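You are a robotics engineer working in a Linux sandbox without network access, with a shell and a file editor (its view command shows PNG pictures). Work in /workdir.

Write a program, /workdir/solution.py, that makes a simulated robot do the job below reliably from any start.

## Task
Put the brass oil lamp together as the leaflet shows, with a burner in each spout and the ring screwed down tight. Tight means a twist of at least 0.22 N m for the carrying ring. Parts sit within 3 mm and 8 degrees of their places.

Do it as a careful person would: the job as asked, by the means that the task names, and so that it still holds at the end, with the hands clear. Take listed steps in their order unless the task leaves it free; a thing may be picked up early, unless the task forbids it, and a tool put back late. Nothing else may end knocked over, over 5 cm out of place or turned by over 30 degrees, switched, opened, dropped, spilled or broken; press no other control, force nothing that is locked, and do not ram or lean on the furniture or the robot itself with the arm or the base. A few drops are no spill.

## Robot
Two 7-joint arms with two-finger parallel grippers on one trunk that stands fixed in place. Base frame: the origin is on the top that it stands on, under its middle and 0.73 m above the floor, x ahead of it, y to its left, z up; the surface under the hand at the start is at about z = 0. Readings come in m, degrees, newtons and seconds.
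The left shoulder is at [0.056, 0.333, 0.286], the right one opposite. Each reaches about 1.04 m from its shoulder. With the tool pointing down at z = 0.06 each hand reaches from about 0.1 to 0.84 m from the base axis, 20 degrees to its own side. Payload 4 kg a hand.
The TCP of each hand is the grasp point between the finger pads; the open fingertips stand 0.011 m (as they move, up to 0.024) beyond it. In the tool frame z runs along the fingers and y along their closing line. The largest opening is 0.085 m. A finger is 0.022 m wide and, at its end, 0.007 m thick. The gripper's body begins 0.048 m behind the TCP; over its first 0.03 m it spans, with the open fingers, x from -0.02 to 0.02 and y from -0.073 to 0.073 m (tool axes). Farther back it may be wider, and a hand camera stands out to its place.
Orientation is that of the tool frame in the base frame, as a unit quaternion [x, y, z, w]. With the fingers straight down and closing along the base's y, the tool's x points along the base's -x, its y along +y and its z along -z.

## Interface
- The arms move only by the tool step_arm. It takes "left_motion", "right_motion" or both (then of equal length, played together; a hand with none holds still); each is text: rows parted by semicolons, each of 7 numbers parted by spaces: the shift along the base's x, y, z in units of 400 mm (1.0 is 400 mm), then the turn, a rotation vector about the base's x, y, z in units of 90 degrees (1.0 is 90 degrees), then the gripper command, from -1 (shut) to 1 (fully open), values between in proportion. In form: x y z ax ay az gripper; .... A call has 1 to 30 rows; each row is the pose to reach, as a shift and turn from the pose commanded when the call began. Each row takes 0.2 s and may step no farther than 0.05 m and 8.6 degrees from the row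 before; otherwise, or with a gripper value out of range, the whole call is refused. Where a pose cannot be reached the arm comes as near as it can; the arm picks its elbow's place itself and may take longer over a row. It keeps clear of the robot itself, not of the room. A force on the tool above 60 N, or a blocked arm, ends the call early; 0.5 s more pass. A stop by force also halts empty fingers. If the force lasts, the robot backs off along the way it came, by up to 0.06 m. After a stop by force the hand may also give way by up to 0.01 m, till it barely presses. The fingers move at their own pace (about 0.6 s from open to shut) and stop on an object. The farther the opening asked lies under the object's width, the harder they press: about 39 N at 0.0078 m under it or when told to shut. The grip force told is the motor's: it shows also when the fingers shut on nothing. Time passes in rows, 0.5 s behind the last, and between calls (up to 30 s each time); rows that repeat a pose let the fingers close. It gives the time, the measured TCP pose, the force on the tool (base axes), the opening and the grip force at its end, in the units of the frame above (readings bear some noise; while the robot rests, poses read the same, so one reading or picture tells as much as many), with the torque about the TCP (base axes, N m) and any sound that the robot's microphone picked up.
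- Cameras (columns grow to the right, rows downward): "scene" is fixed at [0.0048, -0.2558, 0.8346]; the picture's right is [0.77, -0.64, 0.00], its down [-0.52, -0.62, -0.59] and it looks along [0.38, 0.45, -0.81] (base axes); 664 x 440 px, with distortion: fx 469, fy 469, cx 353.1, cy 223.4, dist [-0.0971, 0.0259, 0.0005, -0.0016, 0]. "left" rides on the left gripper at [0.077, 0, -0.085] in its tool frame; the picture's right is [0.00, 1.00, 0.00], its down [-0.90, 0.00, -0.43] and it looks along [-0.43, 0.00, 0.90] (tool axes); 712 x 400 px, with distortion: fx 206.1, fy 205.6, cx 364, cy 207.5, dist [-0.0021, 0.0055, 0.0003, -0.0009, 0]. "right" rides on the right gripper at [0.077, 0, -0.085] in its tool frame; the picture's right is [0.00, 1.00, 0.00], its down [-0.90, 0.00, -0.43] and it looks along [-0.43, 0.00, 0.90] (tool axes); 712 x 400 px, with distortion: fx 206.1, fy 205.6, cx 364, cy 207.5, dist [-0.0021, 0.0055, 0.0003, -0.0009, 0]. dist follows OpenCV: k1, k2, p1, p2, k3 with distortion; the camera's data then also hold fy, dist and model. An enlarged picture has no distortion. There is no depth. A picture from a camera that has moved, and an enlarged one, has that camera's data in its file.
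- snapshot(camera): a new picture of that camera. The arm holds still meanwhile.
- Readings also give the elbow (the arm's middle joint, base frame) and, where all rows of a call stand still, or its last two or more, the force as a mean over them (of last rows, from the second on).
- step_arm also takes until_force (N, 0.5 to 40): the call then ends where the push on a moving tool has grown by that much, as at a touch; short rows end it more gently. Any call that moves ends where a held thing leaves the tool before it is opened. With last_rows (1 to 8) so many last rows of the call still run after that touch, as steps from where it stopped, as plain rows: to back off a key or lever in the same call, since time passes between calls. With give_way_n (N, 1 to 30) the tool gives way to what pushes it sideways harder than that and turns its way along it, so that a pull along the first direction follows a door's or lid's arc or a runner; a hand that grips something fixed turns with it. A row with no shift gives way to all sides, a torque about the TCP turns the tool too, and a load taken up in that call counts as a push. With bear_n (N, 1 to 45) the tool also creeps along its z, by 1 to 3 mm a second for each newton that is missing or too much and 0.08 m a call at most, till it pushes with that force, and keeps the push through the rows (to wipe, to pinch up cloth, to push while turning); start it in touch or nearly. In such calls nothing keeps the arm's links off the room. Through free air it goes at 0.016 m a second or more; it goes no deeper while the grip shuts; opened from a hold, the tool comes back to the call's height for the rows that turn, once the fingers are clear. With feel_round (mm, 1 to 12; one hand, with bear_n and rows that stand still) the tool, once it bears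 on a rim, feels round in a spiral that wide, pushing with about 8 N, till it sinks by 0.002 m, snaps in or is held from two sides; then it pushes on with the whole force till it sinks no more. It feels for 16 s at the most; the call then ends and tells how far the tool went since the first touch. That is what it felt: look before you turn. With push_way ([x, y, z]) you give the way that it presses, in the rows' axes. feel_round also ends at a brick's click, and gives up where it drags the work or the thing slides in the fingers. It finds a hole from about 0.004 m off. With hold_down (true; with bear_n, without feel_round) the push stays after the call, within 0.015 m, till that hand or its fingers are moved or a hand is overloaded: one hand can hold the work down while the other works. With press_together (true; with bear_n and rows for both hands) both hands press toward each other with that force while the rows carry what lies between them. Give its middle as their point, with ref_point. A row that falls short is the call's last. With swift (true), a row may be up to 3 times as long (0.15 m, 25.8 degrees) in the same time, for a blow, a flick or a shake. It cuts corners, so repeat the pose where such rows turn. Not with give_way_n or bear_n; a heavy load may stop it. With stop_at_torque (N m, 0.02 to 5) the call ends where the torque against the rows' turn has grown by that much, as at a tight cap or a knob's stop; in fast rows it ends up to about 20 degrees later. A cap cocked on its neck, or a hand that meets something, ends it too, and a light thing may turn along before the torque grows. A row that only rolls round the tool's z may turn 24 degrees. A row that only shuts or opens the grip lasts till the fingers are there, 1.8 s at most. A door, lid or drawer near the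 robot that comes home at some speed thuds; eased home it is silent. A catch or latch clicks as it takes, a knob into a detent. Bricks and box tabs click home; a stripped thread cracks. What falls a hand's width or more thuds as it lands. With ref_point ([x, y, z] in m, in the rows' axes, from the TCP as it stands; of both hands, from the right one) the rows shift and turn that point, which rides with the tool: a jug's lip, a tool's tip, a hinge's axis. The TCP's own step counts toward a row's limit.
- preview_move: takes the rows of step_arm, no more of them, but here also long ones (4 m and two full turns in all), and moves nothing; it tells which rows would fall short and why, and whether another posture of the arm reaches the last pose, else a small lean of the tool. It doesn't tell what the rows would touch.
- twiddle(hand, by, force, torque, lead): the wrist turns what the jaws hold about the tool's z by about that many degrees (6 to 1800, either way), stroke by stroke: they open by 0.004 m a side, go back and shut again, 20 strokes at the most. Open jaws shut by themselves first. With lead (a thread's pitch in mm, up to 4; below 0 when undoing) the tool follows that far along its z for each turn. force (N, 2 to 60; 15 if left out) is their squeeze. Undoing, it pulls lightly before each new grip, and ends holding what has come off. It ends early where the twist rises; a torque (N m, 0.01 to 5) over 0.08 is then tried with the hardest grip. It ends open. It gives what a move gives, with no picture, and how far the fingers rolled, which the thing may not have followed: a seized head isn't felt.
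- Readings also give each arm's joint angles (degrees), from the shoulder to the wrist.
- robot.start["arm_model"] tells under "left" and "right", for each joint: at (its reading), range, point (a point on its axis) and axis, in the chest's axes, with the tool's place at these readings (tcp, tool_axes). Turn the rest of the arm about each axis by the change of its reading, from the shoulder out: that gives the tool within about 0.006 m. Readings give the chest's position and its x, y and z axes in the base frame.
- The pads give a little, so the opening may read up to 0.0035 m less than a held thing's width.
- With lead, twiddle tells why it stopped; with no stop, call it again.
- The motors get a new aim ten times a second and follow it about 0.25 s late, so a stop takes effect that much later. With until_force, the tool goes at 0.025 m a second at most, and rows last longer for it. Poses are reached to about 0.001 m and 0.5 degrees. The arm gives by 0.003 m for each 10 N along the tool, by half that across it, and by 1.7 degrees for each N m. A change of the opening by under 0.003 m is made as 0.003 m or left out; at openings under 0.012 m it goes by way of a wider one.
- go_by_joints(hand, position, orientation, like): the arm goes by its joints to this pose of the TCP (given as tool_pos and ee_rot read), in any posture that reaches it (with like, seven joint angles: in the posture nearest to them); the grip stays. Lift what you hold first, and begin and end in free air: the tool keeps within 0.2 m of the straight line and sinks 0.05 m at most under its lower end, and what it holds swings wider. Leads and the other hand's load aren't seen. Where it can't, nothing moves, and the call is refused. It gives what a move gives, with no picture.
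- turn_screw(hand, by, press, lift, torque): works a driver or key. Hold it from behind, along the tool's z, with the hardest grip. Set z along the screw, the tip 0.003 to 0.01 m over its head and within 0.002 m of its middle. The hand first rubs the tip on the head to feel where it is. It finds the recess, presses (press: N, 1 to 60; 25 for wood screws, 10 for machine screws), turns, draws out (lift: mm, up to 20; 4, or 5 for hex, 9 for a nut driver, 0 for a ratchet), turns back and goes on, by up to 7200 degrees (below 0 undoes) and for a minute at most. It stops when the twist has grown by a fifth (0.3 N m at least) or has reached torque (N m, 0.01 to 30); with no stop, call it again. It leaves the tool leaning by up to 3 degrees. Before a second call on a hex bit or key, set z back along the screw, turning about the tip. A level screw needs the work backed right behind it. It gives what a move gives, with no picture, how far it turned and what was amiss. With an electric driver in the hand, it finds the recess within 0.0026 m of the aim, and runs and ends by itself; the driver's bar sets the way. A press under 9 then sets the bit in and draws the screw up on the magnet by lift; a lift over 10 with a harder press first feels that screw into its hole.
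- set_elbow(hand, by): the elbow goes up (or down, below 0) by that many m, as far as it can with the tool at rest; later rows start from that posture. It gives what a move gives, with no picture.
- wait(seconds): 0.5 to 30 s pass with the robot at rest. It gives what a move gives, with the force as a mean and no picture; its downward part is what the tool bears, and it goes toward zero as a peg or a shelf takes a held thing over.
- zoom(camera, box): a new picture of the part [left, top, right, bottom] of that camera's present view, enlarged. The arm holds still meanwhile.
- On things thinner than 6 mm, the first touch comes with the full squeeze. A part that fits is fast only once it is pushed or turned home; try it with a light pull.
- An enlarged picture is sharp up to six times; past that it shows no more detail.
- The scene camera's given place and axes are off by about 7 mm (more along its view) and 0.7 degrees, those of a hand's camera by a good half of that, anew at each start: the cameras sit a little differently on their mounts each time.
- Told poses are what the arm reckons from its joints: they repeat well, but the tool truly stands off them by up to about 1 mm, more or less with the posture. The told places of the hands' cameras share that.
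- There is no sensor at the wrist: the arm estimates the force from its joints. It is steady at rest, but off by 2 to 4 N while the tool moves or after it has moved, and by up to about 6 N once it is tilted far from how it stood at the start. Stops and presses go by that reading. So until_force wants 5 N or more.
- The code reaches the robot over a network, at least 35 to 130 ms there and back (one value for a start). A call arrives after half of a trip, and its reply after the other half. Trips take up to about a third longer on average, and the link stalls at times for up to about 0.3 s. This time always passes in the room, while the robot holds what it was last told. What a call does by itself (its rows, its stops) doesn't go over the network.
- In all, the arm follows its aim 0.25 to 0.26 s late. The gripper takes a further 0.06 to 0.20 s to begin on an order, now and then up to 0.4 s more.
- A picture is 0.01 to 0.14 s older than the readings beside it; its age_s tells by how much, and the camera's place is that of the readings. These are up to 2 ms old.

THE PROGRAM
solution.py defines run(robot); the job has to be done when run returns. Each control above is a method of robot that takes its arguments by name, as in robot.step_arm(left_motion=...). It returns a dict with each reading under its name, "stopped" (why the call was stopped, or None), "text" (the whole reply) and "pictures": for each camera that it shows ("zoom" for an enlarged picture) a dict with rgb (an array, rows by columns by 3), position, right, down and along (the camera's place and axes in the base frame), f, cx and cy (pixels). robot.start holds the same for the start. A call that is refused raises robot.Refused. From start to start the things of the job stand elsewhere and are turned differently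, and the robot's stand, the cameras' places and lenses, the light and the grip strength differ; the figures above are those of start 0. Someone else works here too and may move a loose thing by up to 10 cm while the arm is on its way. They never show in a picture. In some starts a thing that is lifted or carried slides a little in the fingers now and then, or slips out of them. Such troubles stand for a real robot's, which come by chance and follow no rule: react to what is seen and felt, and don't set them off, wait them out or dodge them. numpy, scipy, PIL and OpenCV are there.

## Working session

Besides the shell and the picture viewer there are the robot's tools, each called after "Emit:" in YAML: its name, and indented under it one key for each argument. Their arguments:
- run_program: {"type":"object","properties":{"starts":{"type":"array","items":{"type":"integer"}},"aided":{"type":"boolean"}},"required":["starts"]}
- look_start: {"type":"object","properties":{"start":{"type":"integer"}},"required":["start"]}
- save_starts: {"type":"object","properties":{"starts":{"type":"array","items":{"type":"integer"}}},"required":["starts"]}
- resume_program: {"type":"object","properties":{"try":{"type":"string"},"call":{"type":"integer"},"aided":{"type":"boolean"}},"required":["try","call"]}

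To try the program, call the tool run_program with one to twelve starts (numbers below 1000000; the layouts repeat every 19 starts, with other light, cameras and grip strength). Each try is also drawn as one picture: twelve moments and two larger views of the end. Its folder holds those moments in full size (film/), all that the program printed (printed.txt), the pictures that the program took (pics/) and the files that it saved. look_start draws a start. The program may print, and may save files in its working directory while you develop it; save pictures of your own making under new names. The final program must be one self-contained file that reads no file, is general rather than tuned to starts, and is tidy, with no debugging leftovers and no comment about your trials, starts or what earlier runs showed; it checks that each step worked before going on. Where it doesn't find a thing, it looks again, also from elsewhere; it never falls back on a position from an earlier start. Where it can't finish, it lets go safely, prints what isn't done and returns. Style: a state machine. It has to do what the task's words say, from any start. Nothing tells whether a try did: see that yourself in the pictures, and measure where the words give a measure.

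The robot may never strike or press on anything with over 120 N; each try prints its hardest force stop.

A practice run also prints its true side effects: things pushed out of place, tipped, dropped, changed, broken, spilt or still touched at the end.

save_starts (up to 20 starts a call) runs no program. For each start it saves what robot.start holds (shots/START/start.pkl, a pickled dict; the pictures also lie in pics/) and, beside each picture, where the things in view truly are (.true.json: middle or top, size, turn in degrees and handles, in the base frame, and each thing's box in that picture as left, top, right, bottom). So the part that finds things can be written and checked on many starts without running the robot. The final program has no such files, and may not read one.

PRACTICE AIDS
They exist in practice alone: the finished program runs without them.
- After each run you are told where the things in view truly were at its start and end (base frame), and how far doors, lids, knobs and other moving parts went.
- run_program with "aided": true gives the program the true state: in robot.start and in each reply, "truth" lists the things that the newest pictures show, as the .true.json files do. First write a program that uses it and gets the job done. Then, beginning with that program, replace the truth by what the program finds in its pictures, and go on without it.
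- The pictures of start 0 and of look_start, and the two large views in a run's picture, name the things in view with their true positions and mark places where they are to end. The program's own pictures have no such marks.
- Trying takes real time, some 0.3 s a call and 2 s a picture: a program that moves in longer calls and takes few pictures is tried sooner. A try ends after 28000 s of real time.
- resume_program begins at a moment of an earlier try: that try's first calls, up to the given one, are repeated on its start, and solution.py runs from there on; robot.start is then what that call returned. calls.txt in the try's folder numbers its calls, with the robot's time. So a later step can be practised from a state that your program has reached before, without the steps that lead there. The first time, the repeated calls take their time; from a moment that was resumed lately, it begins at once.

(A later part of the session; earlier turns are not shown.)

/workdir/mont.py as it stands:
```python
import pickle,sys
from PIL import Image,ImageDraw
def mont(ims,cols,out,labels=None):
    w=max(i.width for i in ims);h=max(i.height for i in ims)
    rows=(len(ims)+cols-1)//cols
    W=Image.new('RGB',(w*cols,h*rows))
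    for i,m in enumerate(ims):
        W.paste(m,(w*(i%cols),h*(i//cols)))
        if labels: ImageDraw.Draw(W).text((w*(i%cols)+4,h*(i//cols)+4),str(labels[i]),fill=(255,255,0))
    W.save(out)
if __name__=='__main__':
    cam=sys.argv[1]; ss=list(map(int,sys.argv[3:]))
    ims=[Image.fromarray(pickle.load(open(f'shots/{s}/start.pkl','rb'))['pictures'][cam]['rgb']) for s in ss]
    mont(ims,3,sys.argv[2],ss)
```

```bash
cd /workdir && cat src/m3_vision.py
```

```text
# ---------------------------------------------------------------- pictures

def ramp(values, low, high):
    return np.clip((values - low) / (high - low), 0, 1)


def hues(rgb):
    """Red against green, and green against blue, as logarithms."""
    r, g, b = np.moveaxis(np.log(cv2.GaussianBlur(rgb.astype(np.float32), (0, 0), 0.8) + 6), -1, 0)
    return r - g, g - b


def table_hue(rgb):
    """The table is the greenest thing in sight: its hue tells the camera's colour cast."""
    red, yellow = hues(rgb)
    green = red < np.percentile(red, 12) + 0.04
    return float(np.median(red[green])), float(np.median(yellow[green]))


def stuff_masks(rgb, cast):
    """How much each pixel looks like brass, wood and paper, 0 to 1."""
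    red, yellow = (hue - table for hue, table in zip(hues(rgb), cast))
    gold = yellow - 0.55 * red
    glint = np.maximum(ramp(rgb[..., 0], 225, 248) * ramp(yellow, 0.0, 0.08) * ramp(red, 0.05, 0.1),
                       ramp(rgb[..., :2].min(-1), 238, 250))
    return dict(brass=np.maximum(ramp(gold, 0.2, 0.42) * ramp(red, 0.02, 0.1), glint),
                wood=ramp(red, 0.25, 0.35), paper=ramp(gold, -0.04, -0.1))


class View:
    """An enlarged picture with the pose of its camera.  doubt: how far that pose may be off, against other views."""

    def __init__(self, picture, mount, cast, doubt=0.2 * MM):
        self.rgb = picture["rgb"].astype(np.float32)
        self.masks = stuff_masks(self.rgb, cast)
        self.f, self.centre = picture["f"], np.array([picture["cx"], picture["cy"]])
        self.size = np.array(self.rgb.shape[1::-1])
        axes = np.array([picture[k] for k in ("right", "down", "along")]).T
        self.told = pose(picture["position"], Rotation.from_matrix(axes).as_matrix())
        self.doubt = doubt
        self.tool, self.blockers = None, []
        self.remount(mount)

    def remount(self, mount):
        self.mount, self.camera = mount, self.told @ mount

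    @property
    def eye(self):
        return self.camera[:3, 3]

    def project(self, points):
        local = (points - self.eye) @ self.camera[:3, :3]
        return self.centre + self.f * local[..., :2] / np.maximum(local[..., 2:], 1e-3)

    def rays(self, pixels):
        flat = (np.asarray(pixels, float) - self.centre) / self.f
        return np.insert(flat, 2, 1, axis=-1) @ self.camera[:3, :3].T

    def shows(self, pixels, border=0):
        return ((pixels >= border) & (pixels <= self.size - 1 - border)).all(-1)

    def scale(self, point):
        """Pixels per m at that point."""
        return self.f / max((point - self.eye) @ self.camera[:3, 2], 1e-3)


def visible_edges(view, body, others=(), creases=True, spacing=4.0):
    """The body's edges as the view shows them: points, pixels, outward normals, is-outline."""
    points, tangents, first, second = np.moveaxis(body.model.edges, 1, 0)
    eye = carry(inverse(body.pose), view.eye)
    sight = eye - points
    front1, front2 = np.einsum("ij,ij->i", first, sight) > 0, np.einsum("ij,ij->i", second, sight) > 0
    outline = front1 != front2
    sharp = front1 & front2 & (np.einsum("ij,ij->i", first, second) < 0.3) & creases
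    keep = np.flatnonzero(outline | sharp)
    world = carry(body.pose, points[keep])
    pixels = view.project(world)
    inside = view.shows(pixels, 3)
    keep, world, pixels = keep[inside], world[inside], pixels[inside]
    if len(keep):
        free = ~body.model.hides(points[keep], eye)
        keep, world, pixels = keep[free], world[free], pixels[free]
        few = thinned(pixels, spacing)
        for other in [*others, *view.blockers]:
            few = few[~other.hides(world[few], view.eye)]
        keep, world, pixels = keep[few], world[few], pixels[few]
    axes = body.pose[:3, :3].T
    along = view.project(world + tangents[keep] @ axes * 1e-4) - pixels
    normals = unit(along[:, ::-1] * [1, -1])
    outward = view.project(world + (first[keep] + second[keep]) @ axes * 1e-4) - pixels
    normals *= np.where(np.einsum("ij,ij->i", normals, outward) < 0, -1, 1)[:, None]
    return world, pixels, normals, outline[keep], keep


@dataclass
class Matches:
    """For each edge point: how its pixel moves with the body, and the edges that the picture offers."""
    slopes: np.ndarray
    offsets: np.ndarray
    scores: np.ndarray
    outline: np.ndarray
    scale: float


def match_edges(view, body, reach, others=()):
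    """Searches along the normals of the predicted edges, reach m to either side."""
    scale = view.scale(body.middle)
    creases = reach * scale < 12 or reach < 1.5 * MM
    world, pixels, normals, outline, keep = visible_edges(view, body, others, creases)
    if len(world) < 4:
        return Matches(np.zeros((0, 6)), np.zeros((0, 4)), np.zeros((0, 4)), np.zeros(0, bool), scale)
    span = int(np.clip(reach * scale, 3, 90)) + 4
    steps = np.arange(-span, span + 0.25, 0.5)
    lines = pixels[:, None] + steps[:, None] * normals[:, None]
    aside = (normals[:, ::-1] * [1, -1])[:, None]

    def sample(image):
        return np.mean([cv2.remap(image, (lines + k * aside).astype(np.float32), None, cv2.INTER_LINEAR,
                                  borderMode=cv2.BORDER_REPLICATE) for k in (-1.2, 0, 1.2)], axis=0)

    colour, stuff = sample(view.rgb), sample(view.masks[body.model.stuff])
    change = np.linalg.norm(ndimage.gaussian_filter1d(colour, 1.6, axis=1, order=1), axis=2)
    level = ndimage.uniform_filter1d(colour.mean(2), 9, axis=1) + 30
    peak = np.zeros(change.shape, bool)
    peak[:, 8:-8] = ((change >= np.roll(change, 1, 1)) & (change > np.roll(change, -1, 1)))[:, 8:-8]
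    stuff = ndimage.uniform_filter1d(stuff, 5, axis=1)
    inner, outer = np.roll(stuff, 5, 1), np.roll(stuff, -5, 1)
    kind = 0.25 * np.maximum(inner, outer) * creases + outline[:, None] * np.maximum(inner - outer, 0)
    score = ramp(change / level, 0.004, 0.03) * kind * peak * view.shows(lines, 2)
    best = np.argsort(-score, axis=1)[:, :4]
    before, at, after = (np.take_along_axis(change, np.clip(best + k, 0, len(steps) - 1), 1) for k in (-1, 0, 1))
    offsets = steps[best] + 0.25 * (after - before) / np.maximum(2 * at - before - after, 1e-6)
    local = (world - view.eye) @ view.camera[:3, :3]
    pull = np.c_[normals, -np.einsum("ij,ij->i", normals, local[:, :2]) / local[:, 2]] * view.f / local[:, 2:]
    pull = pull @ view.camera[:3, :3].T @ body.pose[:3, :3]
    slopes = np.c_[pull, np.cross(carry(inverse(body.pose), world), pull)]
    out = Matches(slopes, offsets, np.take_along_axis(score, best, 1), outline, scale)
    out.keep = keep
    return out


def solve_matches(matches, slopes, reach, stiffness, pull):
    """Step that brings the predicted edges onto the pictured ones, against a spring."""
    offsets, scores = (np.concatenate([getattr(m, k) for m in matches]) for k in ("offsets", "scores"))
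    scale = np.concatenate([np.full(len(m.scores), m.scale) for m in matches])
    slopes = np.concatenate(slopes)
    step = np.zeros(len(pull))
    for width in np.geomspace(reach, reach / 4, 7):
        width = np.maximum(width * scale, 1.0)[:, None]
        misses = offsets - (slopes @ step)[:, None]
        likely = scores * np.exp(-0.5 * (misses / width) ** 2)
        weights = likely * likely.max(1, keepdims=True) / (likely.sum(1, keepdims=True) + 1e-6) / (4 + width ** 2)
        information = (slopes * weights.sum(1)[:, None]).T @ slopes + stiffness
        step = np.linalg.solve(information, slopes.T @ (weights * offsets).sum(1) + pull)
    return step


def agreement(matches):
    """Share of the predicted outline that has a pictured edge right on it."""
    hits = [((np.abs(m.offsets) < max(1.5, 0.3 * MM * m.scale)) & (m.scores > 0.05)).any(1)[m.outline] for m in matches]
    hits = np.concatenate(hits)
    return hits.mean() if len(hits) >= 12 else 0.0


def leeway(shifts, turns):
    """How far a fit may stray: along three axes (mm) and about them (degrees)."""
    return np.r_[np.multiply(shifts, np.ones(3)) * MM, np.radians(turns) * np.ones(3)]


LOOSE, FIXED = leeway(15, 20), leeway(0.001, 0.0001)
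ON_TABLE = leeway((20, 20, 1), (0.01, 0.01, 10))
FIRM, SLIPPED = leeway((0.6, 0.8, 0.6), (0.4, 1.0, 0.4)), leeway((0.7, 0.8, 4), (1, 8, 1))
LOST, FAIR, SURE = 0.45, 0.6, 0.82
SWELL = 0.2 * MM


def fit_pose(views, body, reach, slack=None, others=(), frame=None, sway=None):
    """Moves the body onto its edges in the views, straying by about slack in the frame.  Also gives the agreement.

    Each view may show the body a little aside, a little larger or smaller, and with swollen edges.
    With sway, the views come from one camera, whose mount may be off by about so much and is corrected too.
    """
    slack = (ON_TABLE if body.model.stands else LOOSE) if slack is None else slack
    frame = pose(body.middle) if frame is None else frame
    ways = [np.c_[view.camera[:3, :2], (body.middle - view.eye) / body.model.radius] for view in views]
    doubts = np.ravel([(view.doubt, view.doubt, SWELL, SWELL) for view in views])
    stiffness = np.diag(np.r_[slack, FIXED if sway is None else sway, doubts] ** -2.0)
    home, change, offsets = inverse(frame) @ body.pose, np.eye(4), np.zeros((len(views), 4))

    def matched(reach):
        return [match_edges(view, Body(body.model, shifted(frame @ change @ home, way @ offset[:3])), reach, others)
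                for view, way, offset in zip(views, ways, offsets)]

    for now in np.geomspace(reach, 0.5 * MM, 3 + int(np.log2(reach / MM + 1) * 1.5)):
        matches, slopes, back = matched(now), [], inverse(frame @ change @ home)
        for k, (view, match) in enumerate(zip(views, matches)):
            own = np.zeros((len(match.slopes), len(views), 4))
            own[:, k] = np.c_[match.slopes[:, :3] @ back[:3, :3] @ ways[k], match.outline * match.scale]
            slopes.append(np.c_[match.slopes @ adjoint(back @ frame), -match.slopes @ adjoint(back @ view.camera),
                                own.reshape(-1, offsets.size)])
        strayed = np.r_[step_of(change), step_of(views[0].mount) * (sway is not None), offsets.ravel()]
        step = solve_matches(matches, slopes, now, stiffness, -stiffness @ strayed)
        change, offsets = twist(step[:6]) @ change, offsets + step[12:].reshape(-1, 4) * (1, 1, 1, 0)
        for view in views if sway is not None else ():
            view.remount(view.mount @ twist(step[6:12]))
    return Body(body.model, frame @ change @ home), agreement(matched(0.5 * MM))


def best_fit(views, guesses, reach, slack=None, others=(), frame=None, enough=SURE):
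    """Tries the guesses in turn until one fits well."""
    fits = []
    for guess in guesses:
        fits.append(fit_pose(views, guess, reach, slack, others, frame))
        if fits[-1][1] > enough:
            break
    return max(fits, key=lambda fit: fit[1])


def fit_load(view, load, pinch, rng):
    """Fits a held part, which may have slid down or swung about the pinch, whose y is the closing line."""
    seen, agrees = fit_pose([view], load, 2 * MM, FIRM, frame=pinch)
    if agrees > 0.78:
        return seen, agrees
    frame = pinch @ turn("y", np.degrees(np.arctan2(-pinch[2, 0], -pinch[2, 2])))
    slips = [pose((rng.normal() * MM, 0, spread * rng.uniform(-3, 16) * MM)) @ turn("y", spread * rng.normal() * 18)
             for spread in np.linspace(0.3, 1, 40)]
    slid, better = best_fit([view], [Body(load.model, frame @ slip @ inverse(frame) @ load.pose) for slip in slips],
                            3 * MM, SLIPPED, frame=frame)
    before, after = (carry(body.pose, load.model.sparse) for body in (seen, slid))
    shown = np.linalg.norm(np.cross(after - before, unit(before - view.eye)), axis=1).max()
    log("   slip?", "%.2f %.2f shown %.1f" % (agrees, better, shown * 1e3))
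    return (slid, better) if better > max(agrees + 0.15, FAIR) and shown > 1.5 * MM else (seen, agrees)


def brass_share(views, body, others):
    """How much of the body shows as brass, where it has nothing before it and no other brass behind; nan if unseen."""
    points = carry(body.pose, body.model.sparse)
    points, hits = points[::1 + len(points) // 150], []
    for view in views:
        shown = view.shows(view.project(points), 4)
        for other in [*others, *view.blockers]:
            beyond = 2 if other in others and other.model.stuff == "brass" else 1
            shown[shown] = ~other.hides(view.eye + beyond * (points[shown] - view.eye), view.eye)
        columns, rows = view.project(points[shown]).round().astype(int).T
        hits += list(cv2.dilate(view.masks["brass"], np.ones((5, 5), np.uint8))[rows, columns] > 0.4)
    return np.mean(hits) if len(hits) > 0.3 * len(points) else np.nan


# ---------------------------------------------------------------- finding things

TABLE_AREA = np.array([[0.02, -0.62], [0.78, 0.62]])


def silhouette(view, bodies):
    mask = np.zeros(view.size[::-1], np.uint8)
    for body in bodies:
        for piece in (piece for solid in body.model.solids for piece in solid.pieces()):
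            pixels = view.project(carry(body.pose, piece)).clip(-2e4, 2e4)
            cv2.fillConvexPoly(mask, cv2.convexHull(np.round(pixels).astype(np.int32)), 1)
    return mask


class Evidence:
    """For each view, how far every pixel lies from stuff that the known bodies do not account for."""

    def __init__(self, views, stuff, known):
        self.views, self.gaps = views, []
        for view in views:
            carried = [blocker for blocker in view.blockers if isinstance(blocker, Body)]
            covered = cv2.dilate(silhouette(view, [*known, *carried]), np.ones((7, 7), np.uint8)) > 0
            seen = view.masks[stuff] > 0.4
            gaps = cv2.distanceTransform((~seen | covered).astype(np.uint8), cv2.DIST_L2, 3) * view.eye[2] / view.f
            gaps[covered & seen] = gaps[[0, -1]] = gaps[:, [0, -1]] = -1
            self.gaps.append(gaps.astype(np.float32))

    def at(self, points, tolerance):
        """How well the views bear out stuff at these points, 0 to 1.  It takes two views to be sure."""
        total = count = 0
        for view, gaps in zip(self.views, self.gaps):
            pixels = (view.project(points) + 0.5).clip(0, view.size - 1).astype(np.int32)
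            gap = gaps[pixels[..., 1], pixels[..., 0]]
            total, count = total + (gap >= 0) / (1 + np.square(gap / tolerance)), count + (gap >= 0)
        return (total + 0.3 * np.maximum(2 - count, 0)) / np.maximum(count, 2)

    def seeds(self, model, count, area, rng):
        """Random resting poses that put some point of the model where the stuff is seen: axes and places."""
        tilts = rng.uniform(0, 180, count) * (rng.random(count) < (0 if model.stands else 0.8))
        spins = rng.uniform(0, 360, (2, count))
        axes = Rotation.from_euler("ZYZ", np.c_[spins[0], tilts, spins[1]], degrees=True).as_matrix()
        points = rng.permutation(model.sparse)[:64] @ np.swapaxes(axes, 1, 2)
        anchors = points[np.arange(count), rng.integers(64, size=count)]
        lifts = 0 if model.stands else rng.choice([0, 0.008, 0.016], count) - points[..., 2].min(1)
        heights, spots = anchors[:, 2] + lifts, np.full((count, 3), -1.0)
        for k, (view, gaps) in enumerate(zip(self.views, self.gaps)):
            rays = view.rays(np.argwhere(gaps == 0)[:, ::-1])
            rays = rays[within(view.eye - view.eye[2] * rays / rays[:, 2:], area + [[-0.05], [0.05]])]
            if len(rays):
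                own = slice(k, None, len(self.views))
                rays = rng.choice(rays, len(spots[own]))
                spots[own] = view.eye + rays * ((heights[own] - view.eye[2]) / rays[:, 2])[:, None]
        good = within(spots - anchors, area) & (self.at(spots, 4 * MM) > 0.7)
        return axes[good], (spots - anchors)[good]


def within(points, area):
    return ((points[..., :2] > area[0]) & (points[..., :2] < area[1])).all(-1)


def varied_best(scores, kinds, penalty):
    """Order of falling score, where each further one of a kind counts for less."""
    order = np.argsort(-scores)
    kinds = np.unique(kinds[order], axis=0, return_inverse=True)[1].ravel()
    by_kind = np.argsort(kinds, kind="stable")
    ranks = np.empty(len(order))
    ranks[by_kind] = np.arange(len(order)) - np.searchsorted(kinds[by_kind], kinds[by_kind])
    return order[np.argsort(penalty * np.log1p(ranks) - scores[order])]


def likely_poses(evidence, model, area, rng):
    """Poses that lie best within the evidence, by random search."""
    axes, places = evidence.seeds(model, 30000, area, rng)
    if not len(axes):
        return []
    samples = rng.permutation(model.sparse)[:100]
    free = np.array([1, 1, 0, 0, 0, 1]) if model.stands else np.ones(6)

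    def scored(axes, places, count, tolerance):
        points = samples[:count] @ np.swapaxes(axes, -1, -2) + places[..., None, :]
        scores = evidence.at(points, tolerance).mean(-1)
        if model.beside is not None:
            scores -= 0.5 * evidence.at(model.beside @ np.swapaxes(axes, -1, -2) + places[..., None, :], 2 * MM).mean(-1)
        return scores + 20 * np.minimum(points[..., 2].min(-1) + 3 * MM, 0)

    scores = scored(axes, places, 24, 0.15 * model.radius)
    for keep, spread in zip(np.geomspace(500, 50, 12).astype(int), np.geomspace(0.15, 0.03, 12)):
        kinds = np.c_[(places + axes @ model.middle)[:, :2] / 0.05, axes[:, :, 2] * 1.2].round()
        order = varied_best(scores, kinds, 0.04)[:keep]
        axes, places = axes[order], places[order]
        steps = rng.normal(size=(len(axes), 10, 6)) * free * spread * np.repeat([0.7 * model.radius, 1.3], 3)
        steps[:, 0] = 0
        turned = Rotation.from_rotvec(steps[..., 3:].reshape(-1, 3)).as_matrix().reshape(-1, 10, 3, 3) @ axes[:, None]
        moved = places[:, None] + steps[..., :3] + (axes[:, None] - turned) @ model.middle
        scores = scored(turned, moved, 40 if keep > 150 else 100, max(spread * model.radius, 1.5 * MM))
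        best = np.arange(len(axes)), scores.argmax(1)
        axes, places, scores = turned[best], moved[best], scores[best]
    return [Body(model, pose(places[k], axes[k])) for k in np.argsort(-scores)]


def misfit(body, other):
    """How far, at most, the one body's surface lies from the other's."""
    return other.distance(carry(body.pose, body.model.sparse)).max()


def around(body, reach):
    return body.middle[:2] + [[-reach], [reach]]


def best_match(model, evidence, known, rng, area):
    fits, tried = [(None, 0)], []
    for guess in likely_poses(evidence, model, area, rng):
        if len(fits) > 10 or fits[-1][1] > SURE:
            break
        if all(misfit(guess, other) > 0.12 * model.radius for other in tried):
            body, agrees = fit_pose(evidence.views, guess, 0.02 * model.radius ** 0.5, others=known)
            cover = evidence.at(carry(body.pose, model.sparse), 2 * MM).mean()
            if DEBUG: print('   ', model.name, body.middle * 1e3, '%.0f' % tilt_of(body.pose), '%.2f %.2f' % (agrees, cover))
            tried += [guess, body]
            fits.append((body, agrees * ramp(cover, 0.3, 0.45)))
    return max(fits, key=lambda fit: fit[1])


def find(model, views, known, rng, area=TABLE_AREA):
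    """The best match for one more thing of this model in the views, or None."""
    evidence = Evidence(views, model.stuff, known)
    fits = [best_match(model, evidence, known, rng, area)]
    if 0 < fits[0][1] < SURE:
        fits.append(best_match(model, evidence, known, rng, around(fits[0][0], 0.5 * model.radius + 0.015)))
    body, agrees = max(fits, key=lambda fit: fit[1])
    return body if agrees > 0.5 else None


DEBUG = False
```

```bash
cd /workdir && cat src/m5_grips.py; cat src/m9_dev.py src/main_dev.py dev.py
```

```text
# ---------------------------------------------------------------- choosing a grip

PLAY = 7 * MM
RELEASE = 5 * MM
STAND_OFF = 0.07


@dataclass
class Hold:
    """A stretch of a part that the pads can squeeze (mm): its ends, the closing direction and the width.

    With straight, the fingers have to come along the part's axis.
    """
    start: tuple
    end: tuple
    across: tuple
    width: float
    cost: float = 0.0
    straight: bool = False

    def grips(self, tilt, flip, depth, side):
        """Tool poses in the part's frame, with the stretch's middle that deep between the pads and that far aside."""
        across = unit(np.array(self.across, float))
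        down = np.array([1.0, 0.0, 0.0]) if across[2] else -UP
        frame = pose(np.add(self.start, self.end) * MM / 2, np.c_[np.cross(across, down), across, down])
        grips = frame @ turns("y", tilt) @ turns("z", 180 * flip)
        grips[:, :3, 3] += side[:, None] * grips[:, :3, 0] + (depth[:, None] - fingertip(self.width * MM)) * grips[:, :3, 2]
        return grips

    def covered(self, grips):
        """Share of the stretch that lies well between the pads."""
        points = (np.linspace(self.start, self.end, 9) * MM - grips[:, None, :3, 3]) @ grips[:, :3, :3]
        depth = fingertip(self.width * MM) - points[..., 2]
        return ramp(np.minimum(np.minimum(depth, 0.037 - depth), 0.011 - np.abs(points[..., 0])), 0, 4 * MM).mean(1)


HOLDS = {
    FONT: [Hold((0, 0, 14), (0, 0, 31), (1, 1, 0), 52)],
    BURNER: [Hold((0, 0, 15), (0, 0, 26), (0, 1, 0), 16), Hold((0, 0, 17), (0, 0, 17), (0, 0, 1), 34, 3)],
    DOME: [Hold((0, 0, 20), (0, 0, 33), (0, 1, 0), 24), Hold((-6, 0, 20), (6, 0, 20), (0, 0, 1), 40, 3)],
    SHADE: [Hold((0, 0, 4), (0, 0, 24), (0, 1, 0), 26), Hold((63.6, 0, 27), (63.6, 0, 43), (1, 0, 0), 2, 2),
            Hold((0, -8, 12), (0, 8, 12), (0, 0, 1), 24, 3)],
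    RING: [Hold((0, -4, 42), (0, 4, 42), (1, 0, 0), 43), Hold((0, -4, 31.5), (0, 4, 31.5), (0, 0, 1), 63, 3),
           Hold((0, 0, 6), (0, 0, 19), (1, 0, 0), 19, 3), Hold((0, 0, 46), (0, 0, 63), (0, 1, 0), 8, 3)],
}
SCREW_HOLD = Hold((0, 0, 46), (0, 0, 63), (0, 1, 0), 8, straight=True)


def spins(angles, folds):
    """Turns about z by the nearest angles at which a thing with so many folds repeats."""
    return turns("z", np.round(angles * folds / 360) * 360 / folds if folds else angles)


@dataclass
class Seat:
    """Where a part is to go.  entry: how far above that it first meets its guide.

    folds: at how many turns about the vertical it may sit (0: at any).
    """
    pose: np.ndarray
    entry: float = 0.0
    folds: int = 0

    def spun(self, angles):
        return pose(self.pose[:3, 3]) @ spins(angles, self.folds) @ pose(axes=self.pose[:3, :3])


@dataclass
class Plan:
    """How to move a part: by which hand and hold, the tool's pose on the part, and the part's pose at its seat."""
    cost: float
    hand: str
    hold: Hold
    grip: np.ndarray
    seat: Seat

    @property
    def pinch(self):
        """Where the pads bear on the part, in its frame."""
        return np.add(self.hold.start, self.hold.end) * MM / 2


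def wary_balls(width, rough):
    """The gripper, swollen the more the farther from its tips.  With rough, only its outermost corners."""
    width = min(width, WIDEST)
    balls = gripper_balls(width).copy()
    balls[:, 3] += 0.05 * (fingertip(width) - balls[:, 2])
    if not rough:
        return balls
    ways = unit(np.array([(x, y, z) for x in (-1, 1) for y in (-1, 1) for z in (-1, 0.5, 1.2, 5)]))
    tips = (balls[:, 3] < 2 * MM) & (np.abs(balls[:, 0]) > 9 * MM)
    return balls[np.union1d((ways @ balls[:, :3].T + balls[:, 3]).argmax(1), np.flatnonzero(tips))]


def gap(tools, width, bodies, rough=False):
    """How near the gripper comes to anything at this opening."""
    return clearance(tools, wary_balls(width, rough), bodies, 6 * MM)


def gap_at_seat(tools, width, entry, bodies):
    """The same on the way down to a seat and, opened, on the way back."""
    return np.min([gap(tools @ pose((0, 0, -back)), width + 2 * RELEASE, bodies) for back in (0, 0.025, 0.06)]
                  + [gap(pose(UP * rise) @ tools, width, bodies) for rise in np.arange(0, entry + 0.03, 0.022)], axis=0)


def gap_cost(gaps):
    return 5 * ramp(gaps, 4.5 * MM, 0) ** 2 + 30 * np.sqrt(np.maximum(1 - gaps / MM, 0))


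class GripSearch:
    """Random search for a grip by one hold that suits both the part's present place and its seat.

    A candidate is a row of tilt, flip, depth, side, the spin at the part and the spin at the seat.
    """

    def __init__(self, part, hold, seat, others, hand_costs):
        self.part, self.hold, self.seat, self.hand_costs = part, hold, seat, hand_costs
        self.others = [body for body in others if body is not part]

    def poses(self, rows):
        """The grips before and after their spin, and the part at its seat."""
        bare = self.hold.grips(*rows[:, :4].T)
        return bare, spins(rows[:, 4], self.part.model.folds) @ bare, self.seat.spun(rows[:, 5])

    def gaps(self, picks, places, rough):
        """How near the gripper comes to anything, at the part and at the seat."""
        width = self.hold.width * MM
        at_part = [gap(picks, width + 2 * PLAY, self.others, rough), gap(picks, width, self.others, rough),
                   gap(picks, width + 2 * RELEASE, [self.part], rough)]
        if rough:
            return np.array([np.min(at_part, axis=0), gap(places, width, self.others, rough)])
        at_part += [gap(picks @ pose((0, 0, -back)), width + 2 * PLAY, [*self.others, self.part]) for back in (0.025, 0.06)]
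        return np.array([np.min(at_part, axis=0), gap_at_seat(places, width, self.seat.entry, self.others)])

    def costs(self, rows, rough):
        """Cost of each candidate for each hand."""
        bare, grips, seats = self.poses(rows)
        ends = np.array([self.part.pose @ grips, seats @ grips])
        leans, covered = np.degrees(np.arccos(np.clip(-ends[:, :, 2, 2], -1, 1))), self.hold.covered(bare)
        gaps = self.gaps(*ends, rough)
        costs = (self.hold.cost + 12 * (1 - covered) ** 2 + 60 * ramp(covered, 0.4, 0) + (rows[:, 3] / 0.011) ** 2
                 + 1.5 * ramp(-ends[1, :, 2, 0], 0.3, 0.9) + (np.square(leans / 60) + 30 * ramp(leans, 86, 110)).sum(0)
                 + gap_cost(gaps).sum(0))
        if rough:
            return costs[None]
        return np.array([costs + self.hand_costs[hand] + np.minimum(strain_along(hand, ends[:, :, None]).min(-1), 30).sum(0)
                         + 8 * ramp(-np.sign(SHOULDERS[hand][1]) * ends[:, :, 1, 3], 0.1, 0.35).sum(0) for hand in HANDS])

    def evolve(self, rows, keeps, rough, rng):
        """Keeps the best of several kinds and varies them, a few times over; gives rows and costs, the best first."""
        steps = [0, 0, 3 * MM, 0, 25, 50] if self.hold.straight else [10, 0, 3 * MM, 3 * MM, 25, 50]
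        costs = self.costs(rows, rough).min(0)
        for keep, spread in zip(keeps, np.geomspace(1, 0.3, len(keeps))):
            kinds = np.c_[rows[:, 0] // 45, rows[:, 1], rows[:, 4:] % 360 // 90]
            order = varied_best(-costs, kinds, 4)[:keep]
            young = np.repeat(rows[order], 6, axis=0)
            young += rng.normal(size=young.shape) * (rng.random(young.shape) < 0.5) * spread * steps
            rows, costs = np.concatenate([rows[order], young]), np.r_[costs[order], self.costs(young, rough).min(0)]
        order = varied_best(-costs, np.c_[rows[:, 1], rows[:, [0, 4, 5]] % 360 // (15, 45, 45)], 4)
        return rows[order], costs[order]

    def best(self, limit, rng):
        """The best plan, if it costs less than the limit."""
        rows = rng.uniform([-180, 0, 0, -0.01, 0, 0], [180, 2, 0.02, 0.01, 360, 360], (4000, 6))
        rows[:, 1] //= 1
        rows[:, [0, 3]] *= not self.hold.straight
        rows, costs = self.evolve(rows, (200, 200, 200, 200, 200), True, rng)
        if costs[0] > limit + 3:
            return None
        rows, costs = self.evolve(rows[:200], (24, 18, 12, 8, 5), False, rng)
        _, (grip,), (seat,) = self.poses(rows[:1])
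        hand = HANDS[self.costs(rows[:1], False).argmin()]
        log("   grip", self.part.model.name, self.hold.width, "cost %.1f" % costs[0], hand, "gap", self.gaps((self.part.pose @ grip)[None], (seat @ grip)[None], False).ravel() * 1e3, np.round(rows[0] * [1, 1, 1e3, 1e3, 1, 1]), "cover %.2f" % self.hold.covered(self.poses(rows[:1])[0])[0])
        return Plan(costs[0], hand, self.hold, grip, Seat(seat, self.seat.entry, self.seat.folds)) if costs[0] < limit else None


def plan_move(part, holds, seats, others, hand_costs, limit, rng):
    """A cheap way to bring the part to one of the seats, or None if all cost more than the limit."""
    best = None
    for hold in holds:
        for seat in seats:
            if best is None or best.cost > hold.cost + 9:
                best = GripSearch(part, hold, seat, others, hand_costs).best(best.cost if best else limit, rng) or best
    return best


def best_seat(arm, seats, others, wrist=None):
    """The seat and spin that suit the part as it is held, the strain of each posture there, and the cost.

    wrist: the angle that the last joint should be near.
    """
    options = []
    for rank, seat in enumerate(seats):
        poses = seat.spun(np.arange(0, 360, 360 / (seat.folds or 48)))
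        tools = poses @ inverse(arm.held.pose)
        strain = strain_along(arm.hand, np.stack([pose(UP * (seat.entry + 0.03)) @ tools, tools], 1))
        joints = postures(arm.hand, tools)[0]
        if wrist is not None:
            strain = strain + np.abs(joints[..., 6] * JOINT_SIGNS[arm.hand][6] - wrist) / 15
        costs = (strain + np.abs(joints - arm.reading("joint angles"))[..., 3:].sum(-1) / 250).min(1)
        costs += gap_cost(gap_at_seat(tools, max(arm.held_width, 0), seat.entry, others) + MM)
        k = costs.argmin()
        options.append((Seat(poses[k], seat.entry, seat.folds), strain[k], costs[k] + 0.4 * rank))
    return min(options, key=lambda option: option[2], default=(None, None, np.inf))


import pickle, sys, time, traceback, glob, io, os
np.set_printoptions(precision=2, suppress=True, linewidth=200)
STOP = False
PICS, TAG, CELL, T0, CALLS, MARKS = [], [""], [], time.time(), [0], {}
def log(*a): print("%6.1f %4d %3d" % (CELL[0].readings["time_s"] if CELL else 0, time.time() - T0, CALLS[0]), *a, flush=True)
def fmt(T):
    s = step_of(T); return "%s mm %s deg" % (s[:3] * 1e3, np.degrees(s[3:]))
def record(arm, picture):
    jpg = cv2.imencode(".jpg", picture["rgb"], [cv2.IMWRITE_JPEG_QUALITY, 96, cv2.IMWRITE_JPEG_SAMPLING_FACTOR, cv2.IMWRITE_JPEG_SAMPLING_FACTOR_444])[1]
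    PICS.append(dict(picture, rgb=jpg, hand=arm.hand, tool=arm.tool, width=float(arm.reading("width")), truth=arm.cell.readings.get("truth"),
                     name=TAG[0], mount=arm.mount, cast=arm.cast, time=arm.cell.readings["time_s"], held=arm.held and (arm.held.model.name, arm.load.pose),
                     bodies=[(b.model.name, b.pose.copy()) for b in arm.cell.obstacles()]))
MODELS = {m.name: m for m in [*M.values(), BURNER_BOARD, PEGGED_BOARD, LEAFLET]}
class Saver(pickle.Pickler):
    def persistent_id(self, o):
        if isinstance(o, Model): return o.name
        if isinstance(o, View): return "view"
        if CELL and o is CELL[0].robot: return "robot"
        if CELL and o is CELL[0].readings: return "readings"
        if isinstance(o, type) and o.__name__ in ("Job", "Cell", "Arm", "Body", "Plan", "Seat", "Hold"): return "class " + o.__name__
class Loader(pickle.Unpickler):
    robot = None
    def persistent_load(self, k):
        if k.startswith("class "): return globals()[k[6:]]
        return {"view": None, "robot": self.robot, "readings": dict(self.robot.start) if self.robot else {}}.get(k, MODELS.get(k))
def checkpoint(job, state):
    f = io.BytesIO(); Saver(f).dump(job)
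    r = job.cell.readings
    MARKS[CALLS[0], state.name] = (f.getvalue(), r["time_s"], {k: v for k, v in r.items() if k not in ("pictures", "truth", "text")})
def restore(blob, robot=None):
    l = Loader(io.BytesIO(blob)); l.robot = robot; return l.load()
class Counted:
    def __init__(self, robot): self._r = robot; self.start = robot.start; self.Refused = robot.Refused
    def __getattr__(self, k):
        def call(**a):
            CALLS[0] += 1; return getattr(self._r, k)(**a)
        return call
def developed(work):
    def run(robot):
        sys.stdout = open("log.txt", "w", buffering=1)
        robot = Counted(robot); job, state = Job(robot), State.CLEAR
        try:
            if robot.start["time_s"] > 0:
                name, CALLS[0], state = open("/workdir/resume.txt").read().split(); CALLS[0] = int(CALLS[0])
                blob, t, r = pickle.load(open(f"/workdir/runs/{name}/marks.pkl", "rb"))[CALLS[0], state]
                job, state = restore(blob, robot), State[state]; job.views = []
                for k, v in Job(robot).__dict__.items(): job.__dict__.setdefault(k, v)
                job.cell.readings = {**r, **robot.start}; print("resumed", name, t, robot.start["time_s"])
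            CELL.append(job.cell); work(job, state)
            print("end t=%d mounted=%d tight=%s troubles=%s" % (job.cell.readings["time_s"], len(job.cell.mounted), job.tight, job.troubles), file=sys.__stdout__)
        except Exception: traceback.print_exc(file=sys.stdout); print("CRASH", traceback.format_exc()[-300:], file=sys.__stdout__)
        finally:
            pickle.dump(PICS, open("views.pkl", "wb")); pickle.dump(MARKS, open("marks.pkl", "wb"))
    return run

@developed
def run(job, state):
    job.run(state)
from lib import *
import pickle
from PIL import Image
from mont import mont
np.set_printoptions(precision=2,suppress=True,linewidth=170)
def load(run):
    V=pickle.load(open(f"runs/{run}/views.pkl","rb"))
    for v in V:
        if v["rgb"].ndim<3: v["rgb"]=cv2.imdecode(v["rgb"],1)
    return V
def draw(view,bodies,z=1,others=()):
    im=cv2.resize(view.rgb.astype('u1'),None,fx=z,fy=z,interpolation=cv2.INTER_CUBIC)
    for b in bodies:
        e=visible_edges(view,b,[o for o in [*bodies,*others] if o is not b])
        for p,o in zip(e[1],e[3]): cv2.circle(im,tuple(np.round(((p+0.5)*z-0.5)*16).astype(int)),12,(255,0,0) if o else (0,80,255),-1,cv2.LINE_AA,4)
    return Image.fromarray(im)
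NAMES={'lamp foot':'foot','lamp font':'font','wick burner':'burner','font dome':'dome','shade holder':'shade','carrying ring':'ring'}
def truth_of(v,key,near=None):
    c=[t for t in v['truth'] if NAMES.get(t['name'])==key]
    if near is not None: c.sort(key=lambda t:np.linalg.norm(np.array(t['centre'])-near))
    return c[0]
def guess(model,t,views,reach=4*MM,verbose=False):
    """pose from truth (centre,tilt) by trying tilt directions"""
    best=None
    for az in (range(0,360,20) if t['tilt']>3 else [0]):
      for spin in ([0] if model.folds==0 else range(0,360//model.folds,30) if t['tilt']>3 else [t['yaw']]):
        T=turn('z',az)@turn('y',t['tilt'])@turn('z',spin);T[:3,3]=np.array(t['centre'])-T[:3,:3]@model.middle
        b=Body(model,T);pts=carry(T,model.sparse);s=0
        for v in views:
            p=v.project(pts);ok=v.shows(p);p=p[ok].astype(int);s+=cv2.GaussianBlur(v.masks['brass'],(0,0),5)[p[:,1],p[:,0]].sum()
        best=(best or [])+[(s,b)]
    best.sort(key=lambda x:-x[0])
    r=[fit_pose(views,b,reach) for s,b in best[:4]]
    return max(r,key=lambda x:x[1])

def views_of(V,mounts=None,casts=None,doubt=0.2*MM):
    casts=casts or {}
    return [View(v,(mounts or {}).get(v['hand'],np.eye(4)),casts.get(v['hand'],(-0.12,0.12)),doubt) for v in V]
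def calibrated(V,M):
    mounts={};casts={}
    for h in HANDS:
        P=[v for v in V if v['hand']==h and v['name']=='pano'];C=[v for v in V if v['hand']==h and v['name']=='cal']
        if not C: continue
        casts[h]=table_hue((P or C)[0]['rgb']);t=truth_of(C[0],'foot')['centre']
        mounts[h]=fit_mount(views_of(C,None,casts),Body(M['foot'],pose((*t[:2],0))))[0]
    return mounts,casts

import lib
def sets(runs,key):
    """(views, body, others) for each closely viewed thing of this kind"""
    out=[]
    for run in runs:
        V=load(run)
        for tag in sorted({v['name'] for v in V if v['name'].endswith(M[key].name) and v['name'][0].isdigit()}):
            P=[v for v in V if v['name']==tag]
            vs=[]
            for v in P:
                w=View(v,v['mount'],v['cast'],0.4*MM);w.blockers=[Hand(v['tool'],v['width'])];vs.append(w)
            models={m.name:m for m in [*M.values(),BURNER_BOARD,PEGGED_BOARD,LEAFLET]}
            bodies=[Body(models[n],T) for n,T in V[-1]['bodies'] if n in models]
            aim=vs[-1].eye+unit(vs[-1].rays(vs[-1].size/2))*0.2
            b=min((b for b in bodies if b.model is M[key]),key=lambda b:sum(np.linalg.norm(w.project(b.middle)-w.size/2) for w in vs))
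            out.append([vs,b,[o for o in bodies if o is not b],run,truth_of(V[0],key,b.middle) if any(NAMES.get(t['name'])==key for t in V[0]['truth']) else None])
    return out
def crop(view,b,size=330,others=(),over=True):
    c=view.project(b.middle);r=b.model.radius*view.scale(b.middle)*1.15;z=size/(2*r)
    im=draw(view,[b] if over else [],z,others)
    x,y=(c+0.5)*z
    return im.crop((int(x-size/2),int(y-size/2),int(x+size/2),int(y+size/2)))
RUNS=['017_start0','017_start3','017_start4','017_start16']
def mark(run,call,state):
    blob,t,r=pickle.load(open(f'runs/{run}/marks.pkl','rb'))[call,state]
    j=restore(blob);j.cell.readings=r;j.views=[];return j
def view_of(v,doubt=0.2*MM):
    w=View(v,v['mount'],v['cast'],doubt);w.blockers=[Hand(v['tool'],v['width'])]
    if v['held']: w.blockers.append(Body(MODELS[v['held'][0]],v['held'][1]))
    return w
def bodies_of(v): return [Body(MODELS[n],T) for n,T in v['bodies'] if n in MODELS]
def sheet(ims,cols,path='/tmp/a.png'):
    ims=[np.array(i) for i in ims];h=max(i.shape[0] for i in ims);w=max(i.shape[1] for i in ims)
    out=np.zeros((h*(-(-len(ims)//cols)),w*cols,3),'u1')
    for k,i in enumerate(ims): out[k//cols*h:k//cols*h+i.shape[0],k%cols*w:k%cols*w+i.shape[1]]=i
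    Image.fromarray(out).save(path)
```

```bash
cd /workdir && cat src/m6_cell.py
```

```text
# ---------------------------------------------------------------- the work place

LEAFLET_ORDER = [FONT, BURNER, BURNER, BURNER, BURNER, DOME, SHADE, RING]
SEARCH_ORDER = [FONT, SHADE, DOME, RING, BURNER]
STATIONS = np.array([(0.33, 0.33), (0.39, 0.11)])
SIGHTING = leeway((3, 3, 1.5), (0.5, 0.5, 5))
SWIVEL = leeway((0.3, 0.3, 0.05), (0.3, 0.3, 5))
SEAT_SLACK = leeway((1, 1, 1), (0.3, 0.3, 8))


class Cell:
    """The robot, and all that is known to stand on the table."""

    def __init__(self, robot):
        self.robot, self.readings = robot, dict(robot.start)
        self.arms = {hand: Arm(self, hand) for hand in HANDS}
        self.active = None
        self.rng = np.random.default_rng(0)
        self.surveys = 0
        self.furniture = []
        self.foot = None
        self.mounted = []
        self.loose = []

    def call(self, name, **arguments):
        self.readings.update(getattr(self.robot, name)(**arguments))
        return self.readings

    def lamp(self):
        return [self.foot, *self.mounted] if self.foot else []

    def on_lamp(self, model):
        return [body for body in self.mounted if body.model is model]

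    def unmounted(self):
        return [model for k, model in enumerate(LEAFLET_ORDER) if LEAFLET_ORDER[:k].count(model) >= len(self.on_lamp(model))]

    def in_line(self, shade, degrees):
        return abs((yaw_of(shade.pose) - yaw_of(self.mounted[0].pose) + 45) % 90 - 45) < degrees

    def height_over_seat(self, part):
        return (part.pose - self.foot.pose)[2, 3] - STACK[part.model][0]

    def things(self, *without):
        return [body for body in (*self.furniture, *self.lamp(), *self.loose) if body not in without]

    def obstacles(self, *without):
        return [MAST, *PEDESTALS, *([] if self.furniture else [ANYTHING]), *self.things(*without)]

    def round_the_lamp(self):
        """The room where the lamp might stand if someone has pushed it."""
        top = 0.276 if self.on_lamp(RING) else 0.236 if self.on_lamp(SHADE) else 0.226
        return [Body(ROOM, pose((*self.foot.pose[:2, 3], top)))] if self.foot else []

    def seats(self, model):
        """The free places on the lamp for such a part."""
        height, entry = STACK[model]
        if model is BURNER:
            spouts = [self.mounted[0].pose @ quarter @ pose((SPOUT_REACH, 0, height)) for quarter in QUARTERS]
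            return [Seat(spout, entry) for spout in spouts
                    if all(apart(spout, burner.pose)[0] > 0.02 for burner in self.on_lamp(BURNER))]
        axes = self.mounted[0].pose[:3, :3] if model is SHADE else None
        return [Seat(pose(self.foot.pose[:3, 3] + UP * height, axes), entry, 4 if model is SHADE else 0)]

    def free_spots(self, part):
        """Places on the bare table with room around them, the handiest first."""
        spots = np.array([(x, y, 0.01) for x in np.arange(0.16, 0.5, 0.02) for y in np.arange(-0.56, 0.57, 0.02)])
        room = np.min([body.distance(spots) for body in self.obstacles(part)], axis=0) - part.model.radius
        reach = np.min([np.abs(np.linalg.norm((spots - shoulder)[:, :2], axis=1) - 0.37) for shoulder in SHOULDERS.values()], axis=0)
        scores = np.minimum(room, 0.06) - 0.3 * reach - 0.03 * np.linalg.norm(spots - part.middle, axis=1)
        order = varied_best(scores, (spots / 0.15).round(), 0.03)
        return [spots[k] * (1, 1, 0) for k in order if room[k] > 0.015][:4]

    def table_seats(self, part, tilt):
        """Free places on the table for the part, with its axis tilted by so many degrees."""
        resting = Body(part.model, turn("y", tilt) @ turn("z", np.degrees(np.arctan2(part.pose[2, 1], -part.pose[2, 0]))))
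        under = np.r_[resting.middle[:2], resting.lowest]
        return [Seat(shifted(resting.pose, spot - under)) for spot in self.free_spots(part)]

    # ---- sharing the table between the arms

    def park(self, arm):
        arm.travel(shifted(pointing(180 + 45 * arm.side), (0.3, 0.62 * arm.side, 0.38)))

    def park_both(self):
        for arm in self.arms.values():
            arm.rise(0.38)
        for arm in sorted(self.arms.values(), key=lambda arm: -abs(arm.tool[1, 3])):
            self.park(arm)
        self.active = None

    def use(self, hand):
        """One arm works at a time; the other waits beside the table."""
        arm = self.arms[hand]
        if self.active not in (None, arm):
            self.park(self.active)
        self.active = arm
        return arm

    def use_for(self, body):
        """The arm on the body's side; in the middle, the one that is at work."""
        side = body.middle[1] + (0.07 * self.active.side if self.active else 0)
        return self.use("left" if side > 0 else "right")

    # ---- keeping track of things

    def check_surroundings(self, view, spot):
        for body in self.lamp()[:2] + [body for body in self.loose if np.linalg.norm((body.middle - spot)[:2]) < 0.2]:
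            if brass_share([view], body, self.things(body)) < 0.55:
                raise Trouble(f"the {body.model.name} has been moved")

    def refit(self, body, views, slack, frame=None):
        """How the body has to be moved to match the views, of which the last is new."""
        others = self.things(body)
        seen, agrees = fit_pose(views[-1:], body, 3 * MM, np.minimum(slack, leeway(2, 3)), others, frame)
        if agrees < LOST:
            log("   lost", body.model.name, agrees)
            raise Trouble(f"the {body.model.name} is not where it was")
        new, both = fit_pose(views, seen, 2 * MM, slack, others, frame)
        log("   refit", body.model.name, "%.2f %.2f" % (agrees, both), (new.middle - body.middle) * 1e3, "%.1f deg" % apart(new.pose, body.pose)[1])
        return new.pose @ inverse(body.pose)

    def follow_part(self, part, views):
        change = self.refit(part, views, LOOSE)
        if not part.model.folds:
            axes = least_turn(part.pose[:3, 2], change[:3, :3] @ part.pose[:3, 2])
            change = pose(carry(change, part.middle), axes) @ pose(-part.middle)
        part.pose = change @ part.pose

    def follow_lamp(self, body, views, spot, slack=SIGHTING):
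        """Shifts and turns the lamp so that this body of it matches the views best at the spot; gives that change."""
        change = self.refit(body, views, slack, pose(spot))
        change = pose(carry(change, spot)) @ turn("z", yaw_of(change) * bool(body.model.folds)) @ pose(-spot)
        log("      lamp", (carry(change, spot) - spot) * 1e3, "%.1f deg" % yaw_of(change))
        for moved in self.lamp():
            moved.pose = change @ moved.pose
        return change

    def close_views(self, arm, body, count, earlier=()):
        views = list(earlier)
        for _ in range(count):
            views.append(arm.look_anew(body, views))
        return views

    def inspect(self, part):
        """Measures a loose part closely from several sides, and gives the views."""
        arm, views = self.use_for(part), []
        others = self.things(part)
        for count, enough in ((2, SURE), (1, FAIR)):
            views = self.close_views(arm, part, count, views)
            fits = [fit_pose(views, part, 4 * MM, others=others)]
            if fits[0][1] < SURE:
                brass = [body for body in others if body.model.stuff == "brass"]
                fits.append(best_match(part.model, Evidence(views, "brass", brass), others, self.rng, around(part, 0.05)))
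            body, agrees = max(fits, key=lambda fit: fit[1])
            log("inspect", part.model.name, [round(f[1], 2) for f in fits], body and (body.middle * 1e3), body and round(tilt_of(body.pose), 1))
            if agrees > 0.45:
                part.pose = body.pose
            if agrees > enough:
                return views
        self.loose.remove(part)
        raise Trouble(f"the {part.model.name} is not where it was")

    def calibrate(self, arm):
        """Looks at the foot from all round, which tells how the hand's camera sits."""
        views = self.close_views(arm, self.foot, 6)
        for view in views:
            view.doubt = 0.2 * MM
        foot, agrees = fit_pose(views, self.foot, 12 * MM, ON_TABLE, self.mounted, sway=leeway(6, 0.5))
        log("calibrate", arm.hand, fmt(views[0].mount), foot.pose[:3, 3] * 1e3, agrees)
        if agrees < SURE:
            raise Trouble("the foot is not where it was")
        arm.mount, arm.calibrated, self.foot.pose = views[0].mount, True, foot.pose
        arm.learn_bias(views)
        log("bias", arm.bias * 1e3)

    def find_foot(self, views):
        if self.foot:
            foot, agrees = fit_pose(views, self.foot, 3 * MM, others=self.mounted)
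            if agrees > FAIR:
                return
        foot = find(FOOT, views, [], self.rng)
        if foot is None:
            raise Trouble("the foot is not to be seen")
        for body in self.mounted:
            body.pose = shifted(body.pose, (foot.pose - self.foot.pose)[:3, 3])
        self.foot = foot

    def find_furniture(self, views):
        if self.furniture and all(fit_pose(views, body, 3 * MM, others=self.things(body))[1] > 0.5 for body in self.furniture):
            return
        found = []
        for model in (LEAFLET, BURNER_BOARD, PEGGED_BOARD):
            body = find(model, views, found + (self.lamp() if model is LEAFLET else []), self.rng)
            if body is None:
                raise Trouble(f"the {model.name} is not to be seen")
            found.append(body)
        facing = [board.pose @ turn("z", 0 if board.pose[:3, 0] @ found[0].pose[:3, 0] > 0 else 180) for board in found[1:]]
        facing.sort(key=lambda frame: frame[:3, 3] @ found[0].pose[:3, 1])
        self.furniture = [found[0], Body(BURNER_BOARD, facing[0]), Body(PEGGED_BOARD, facing[1])]

    def find_loose(self, views):
        """Keeps the loose parts that are still in place and searches for the rest."""
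        fits = [fit_pose(views, body, 2 * MM, leeway(2, 3), self.things(body)) for body in self.loose]
        self.loose = [body for body, (_, agrees) in zip(self.loose, fits) if agrees > 0.7]
        held = [arm.held for arm in self.arms.values() if arm.held]
        for model in SEARCH_ORDER:
            for _ in range(self.unmounted().count(model) - sum(body.model is model for body in self.loose + held)):
                body = find(model, views, [self.furniture[0], *self.lamp(), *self.loose], self.rng)
                log("found", model.name, body and (body.middle * 1e3), body and round(tilt_of(body.pose)))
                self.loose += [body] if body else []

    def read_lamp(self, arm):
        """Sees which parts sit on the foot, in the leaflet's order."""
        before, views = self.mounted, self.close_views(arm, self.foot, 3)
        self.follow_lamp(self.foot, views, self.foot.middle)
        self.mounted = []
        for model in dict.fromkeys(LEAFLET_ORDER):
            known = [body for body in before if body.model is model]
            for seat in self.seats(model):
                others = self.lamp() + [body for body in before if body.model is not model and body.model in self.unmounted()]
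                spins = np.arange(0, 360 / model.folds, 12) if model.folds else [0]
                rises = (0, 4 * MM) if model is RING else [0]
                guesses = [Body(model, shifted(seat.pose, UP * rise) @ turn("z", spin)) for rise in rises for spin in spins]
                body, agrees = best_fit(views, (known if model.folds else []) + guesses, 4 * MM, SEAT_SLACK, others, enough=0.75)
                log("   on lamp?", model.name, "%.2f %.2f" % (agrees, brass_share(views, body, others)), body.pose[:3, 3] * 1e3, "%.0f" % yaw_of(body.pose))
                if np.nanmean([agrees, brass_share(views, body, others)]) > 0.65:
                    self.mounted.append(body)
            if model is not BURNER and not self.on_lamp(model):
                break
        for shade in self.on_lamp(SHADE):
            if not self.on_lamp(RING) and not self.in_line(shade, 4):
                self.mounted.remove(shade)
                self.loose.append(shade)

    def survey(self, lamp_changed):
        """Looks over the whole table with both hands, each time from somewhat other places."""
        stations = STATIONS + self.rng.uniform(-1, 1, STATIONS.shape) * min(0.03 * self.surveys, 0.07)
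        self.surveys += 1
        views = []
        for arm in sorted(self.arms.values(), key=lambda arm: arm is not self.active):
            self.use(arm.hand).rise()
            own = []
            for x, y in stations:
                arm.travel(shifted(pointing(180), (x, y * arm.side, HIGH)))
                own.append(arm.panorama())
            views += own
            self.find_foot(views)
            if not arm.calibrated:
                self.calibrate(arm)
                for view in own:
                    view.remount(arm.mount)
        self.find_furniture(views)
        if lamp_changed:
            self.read_lamp(self.active)
        self.find_loose(views)
```

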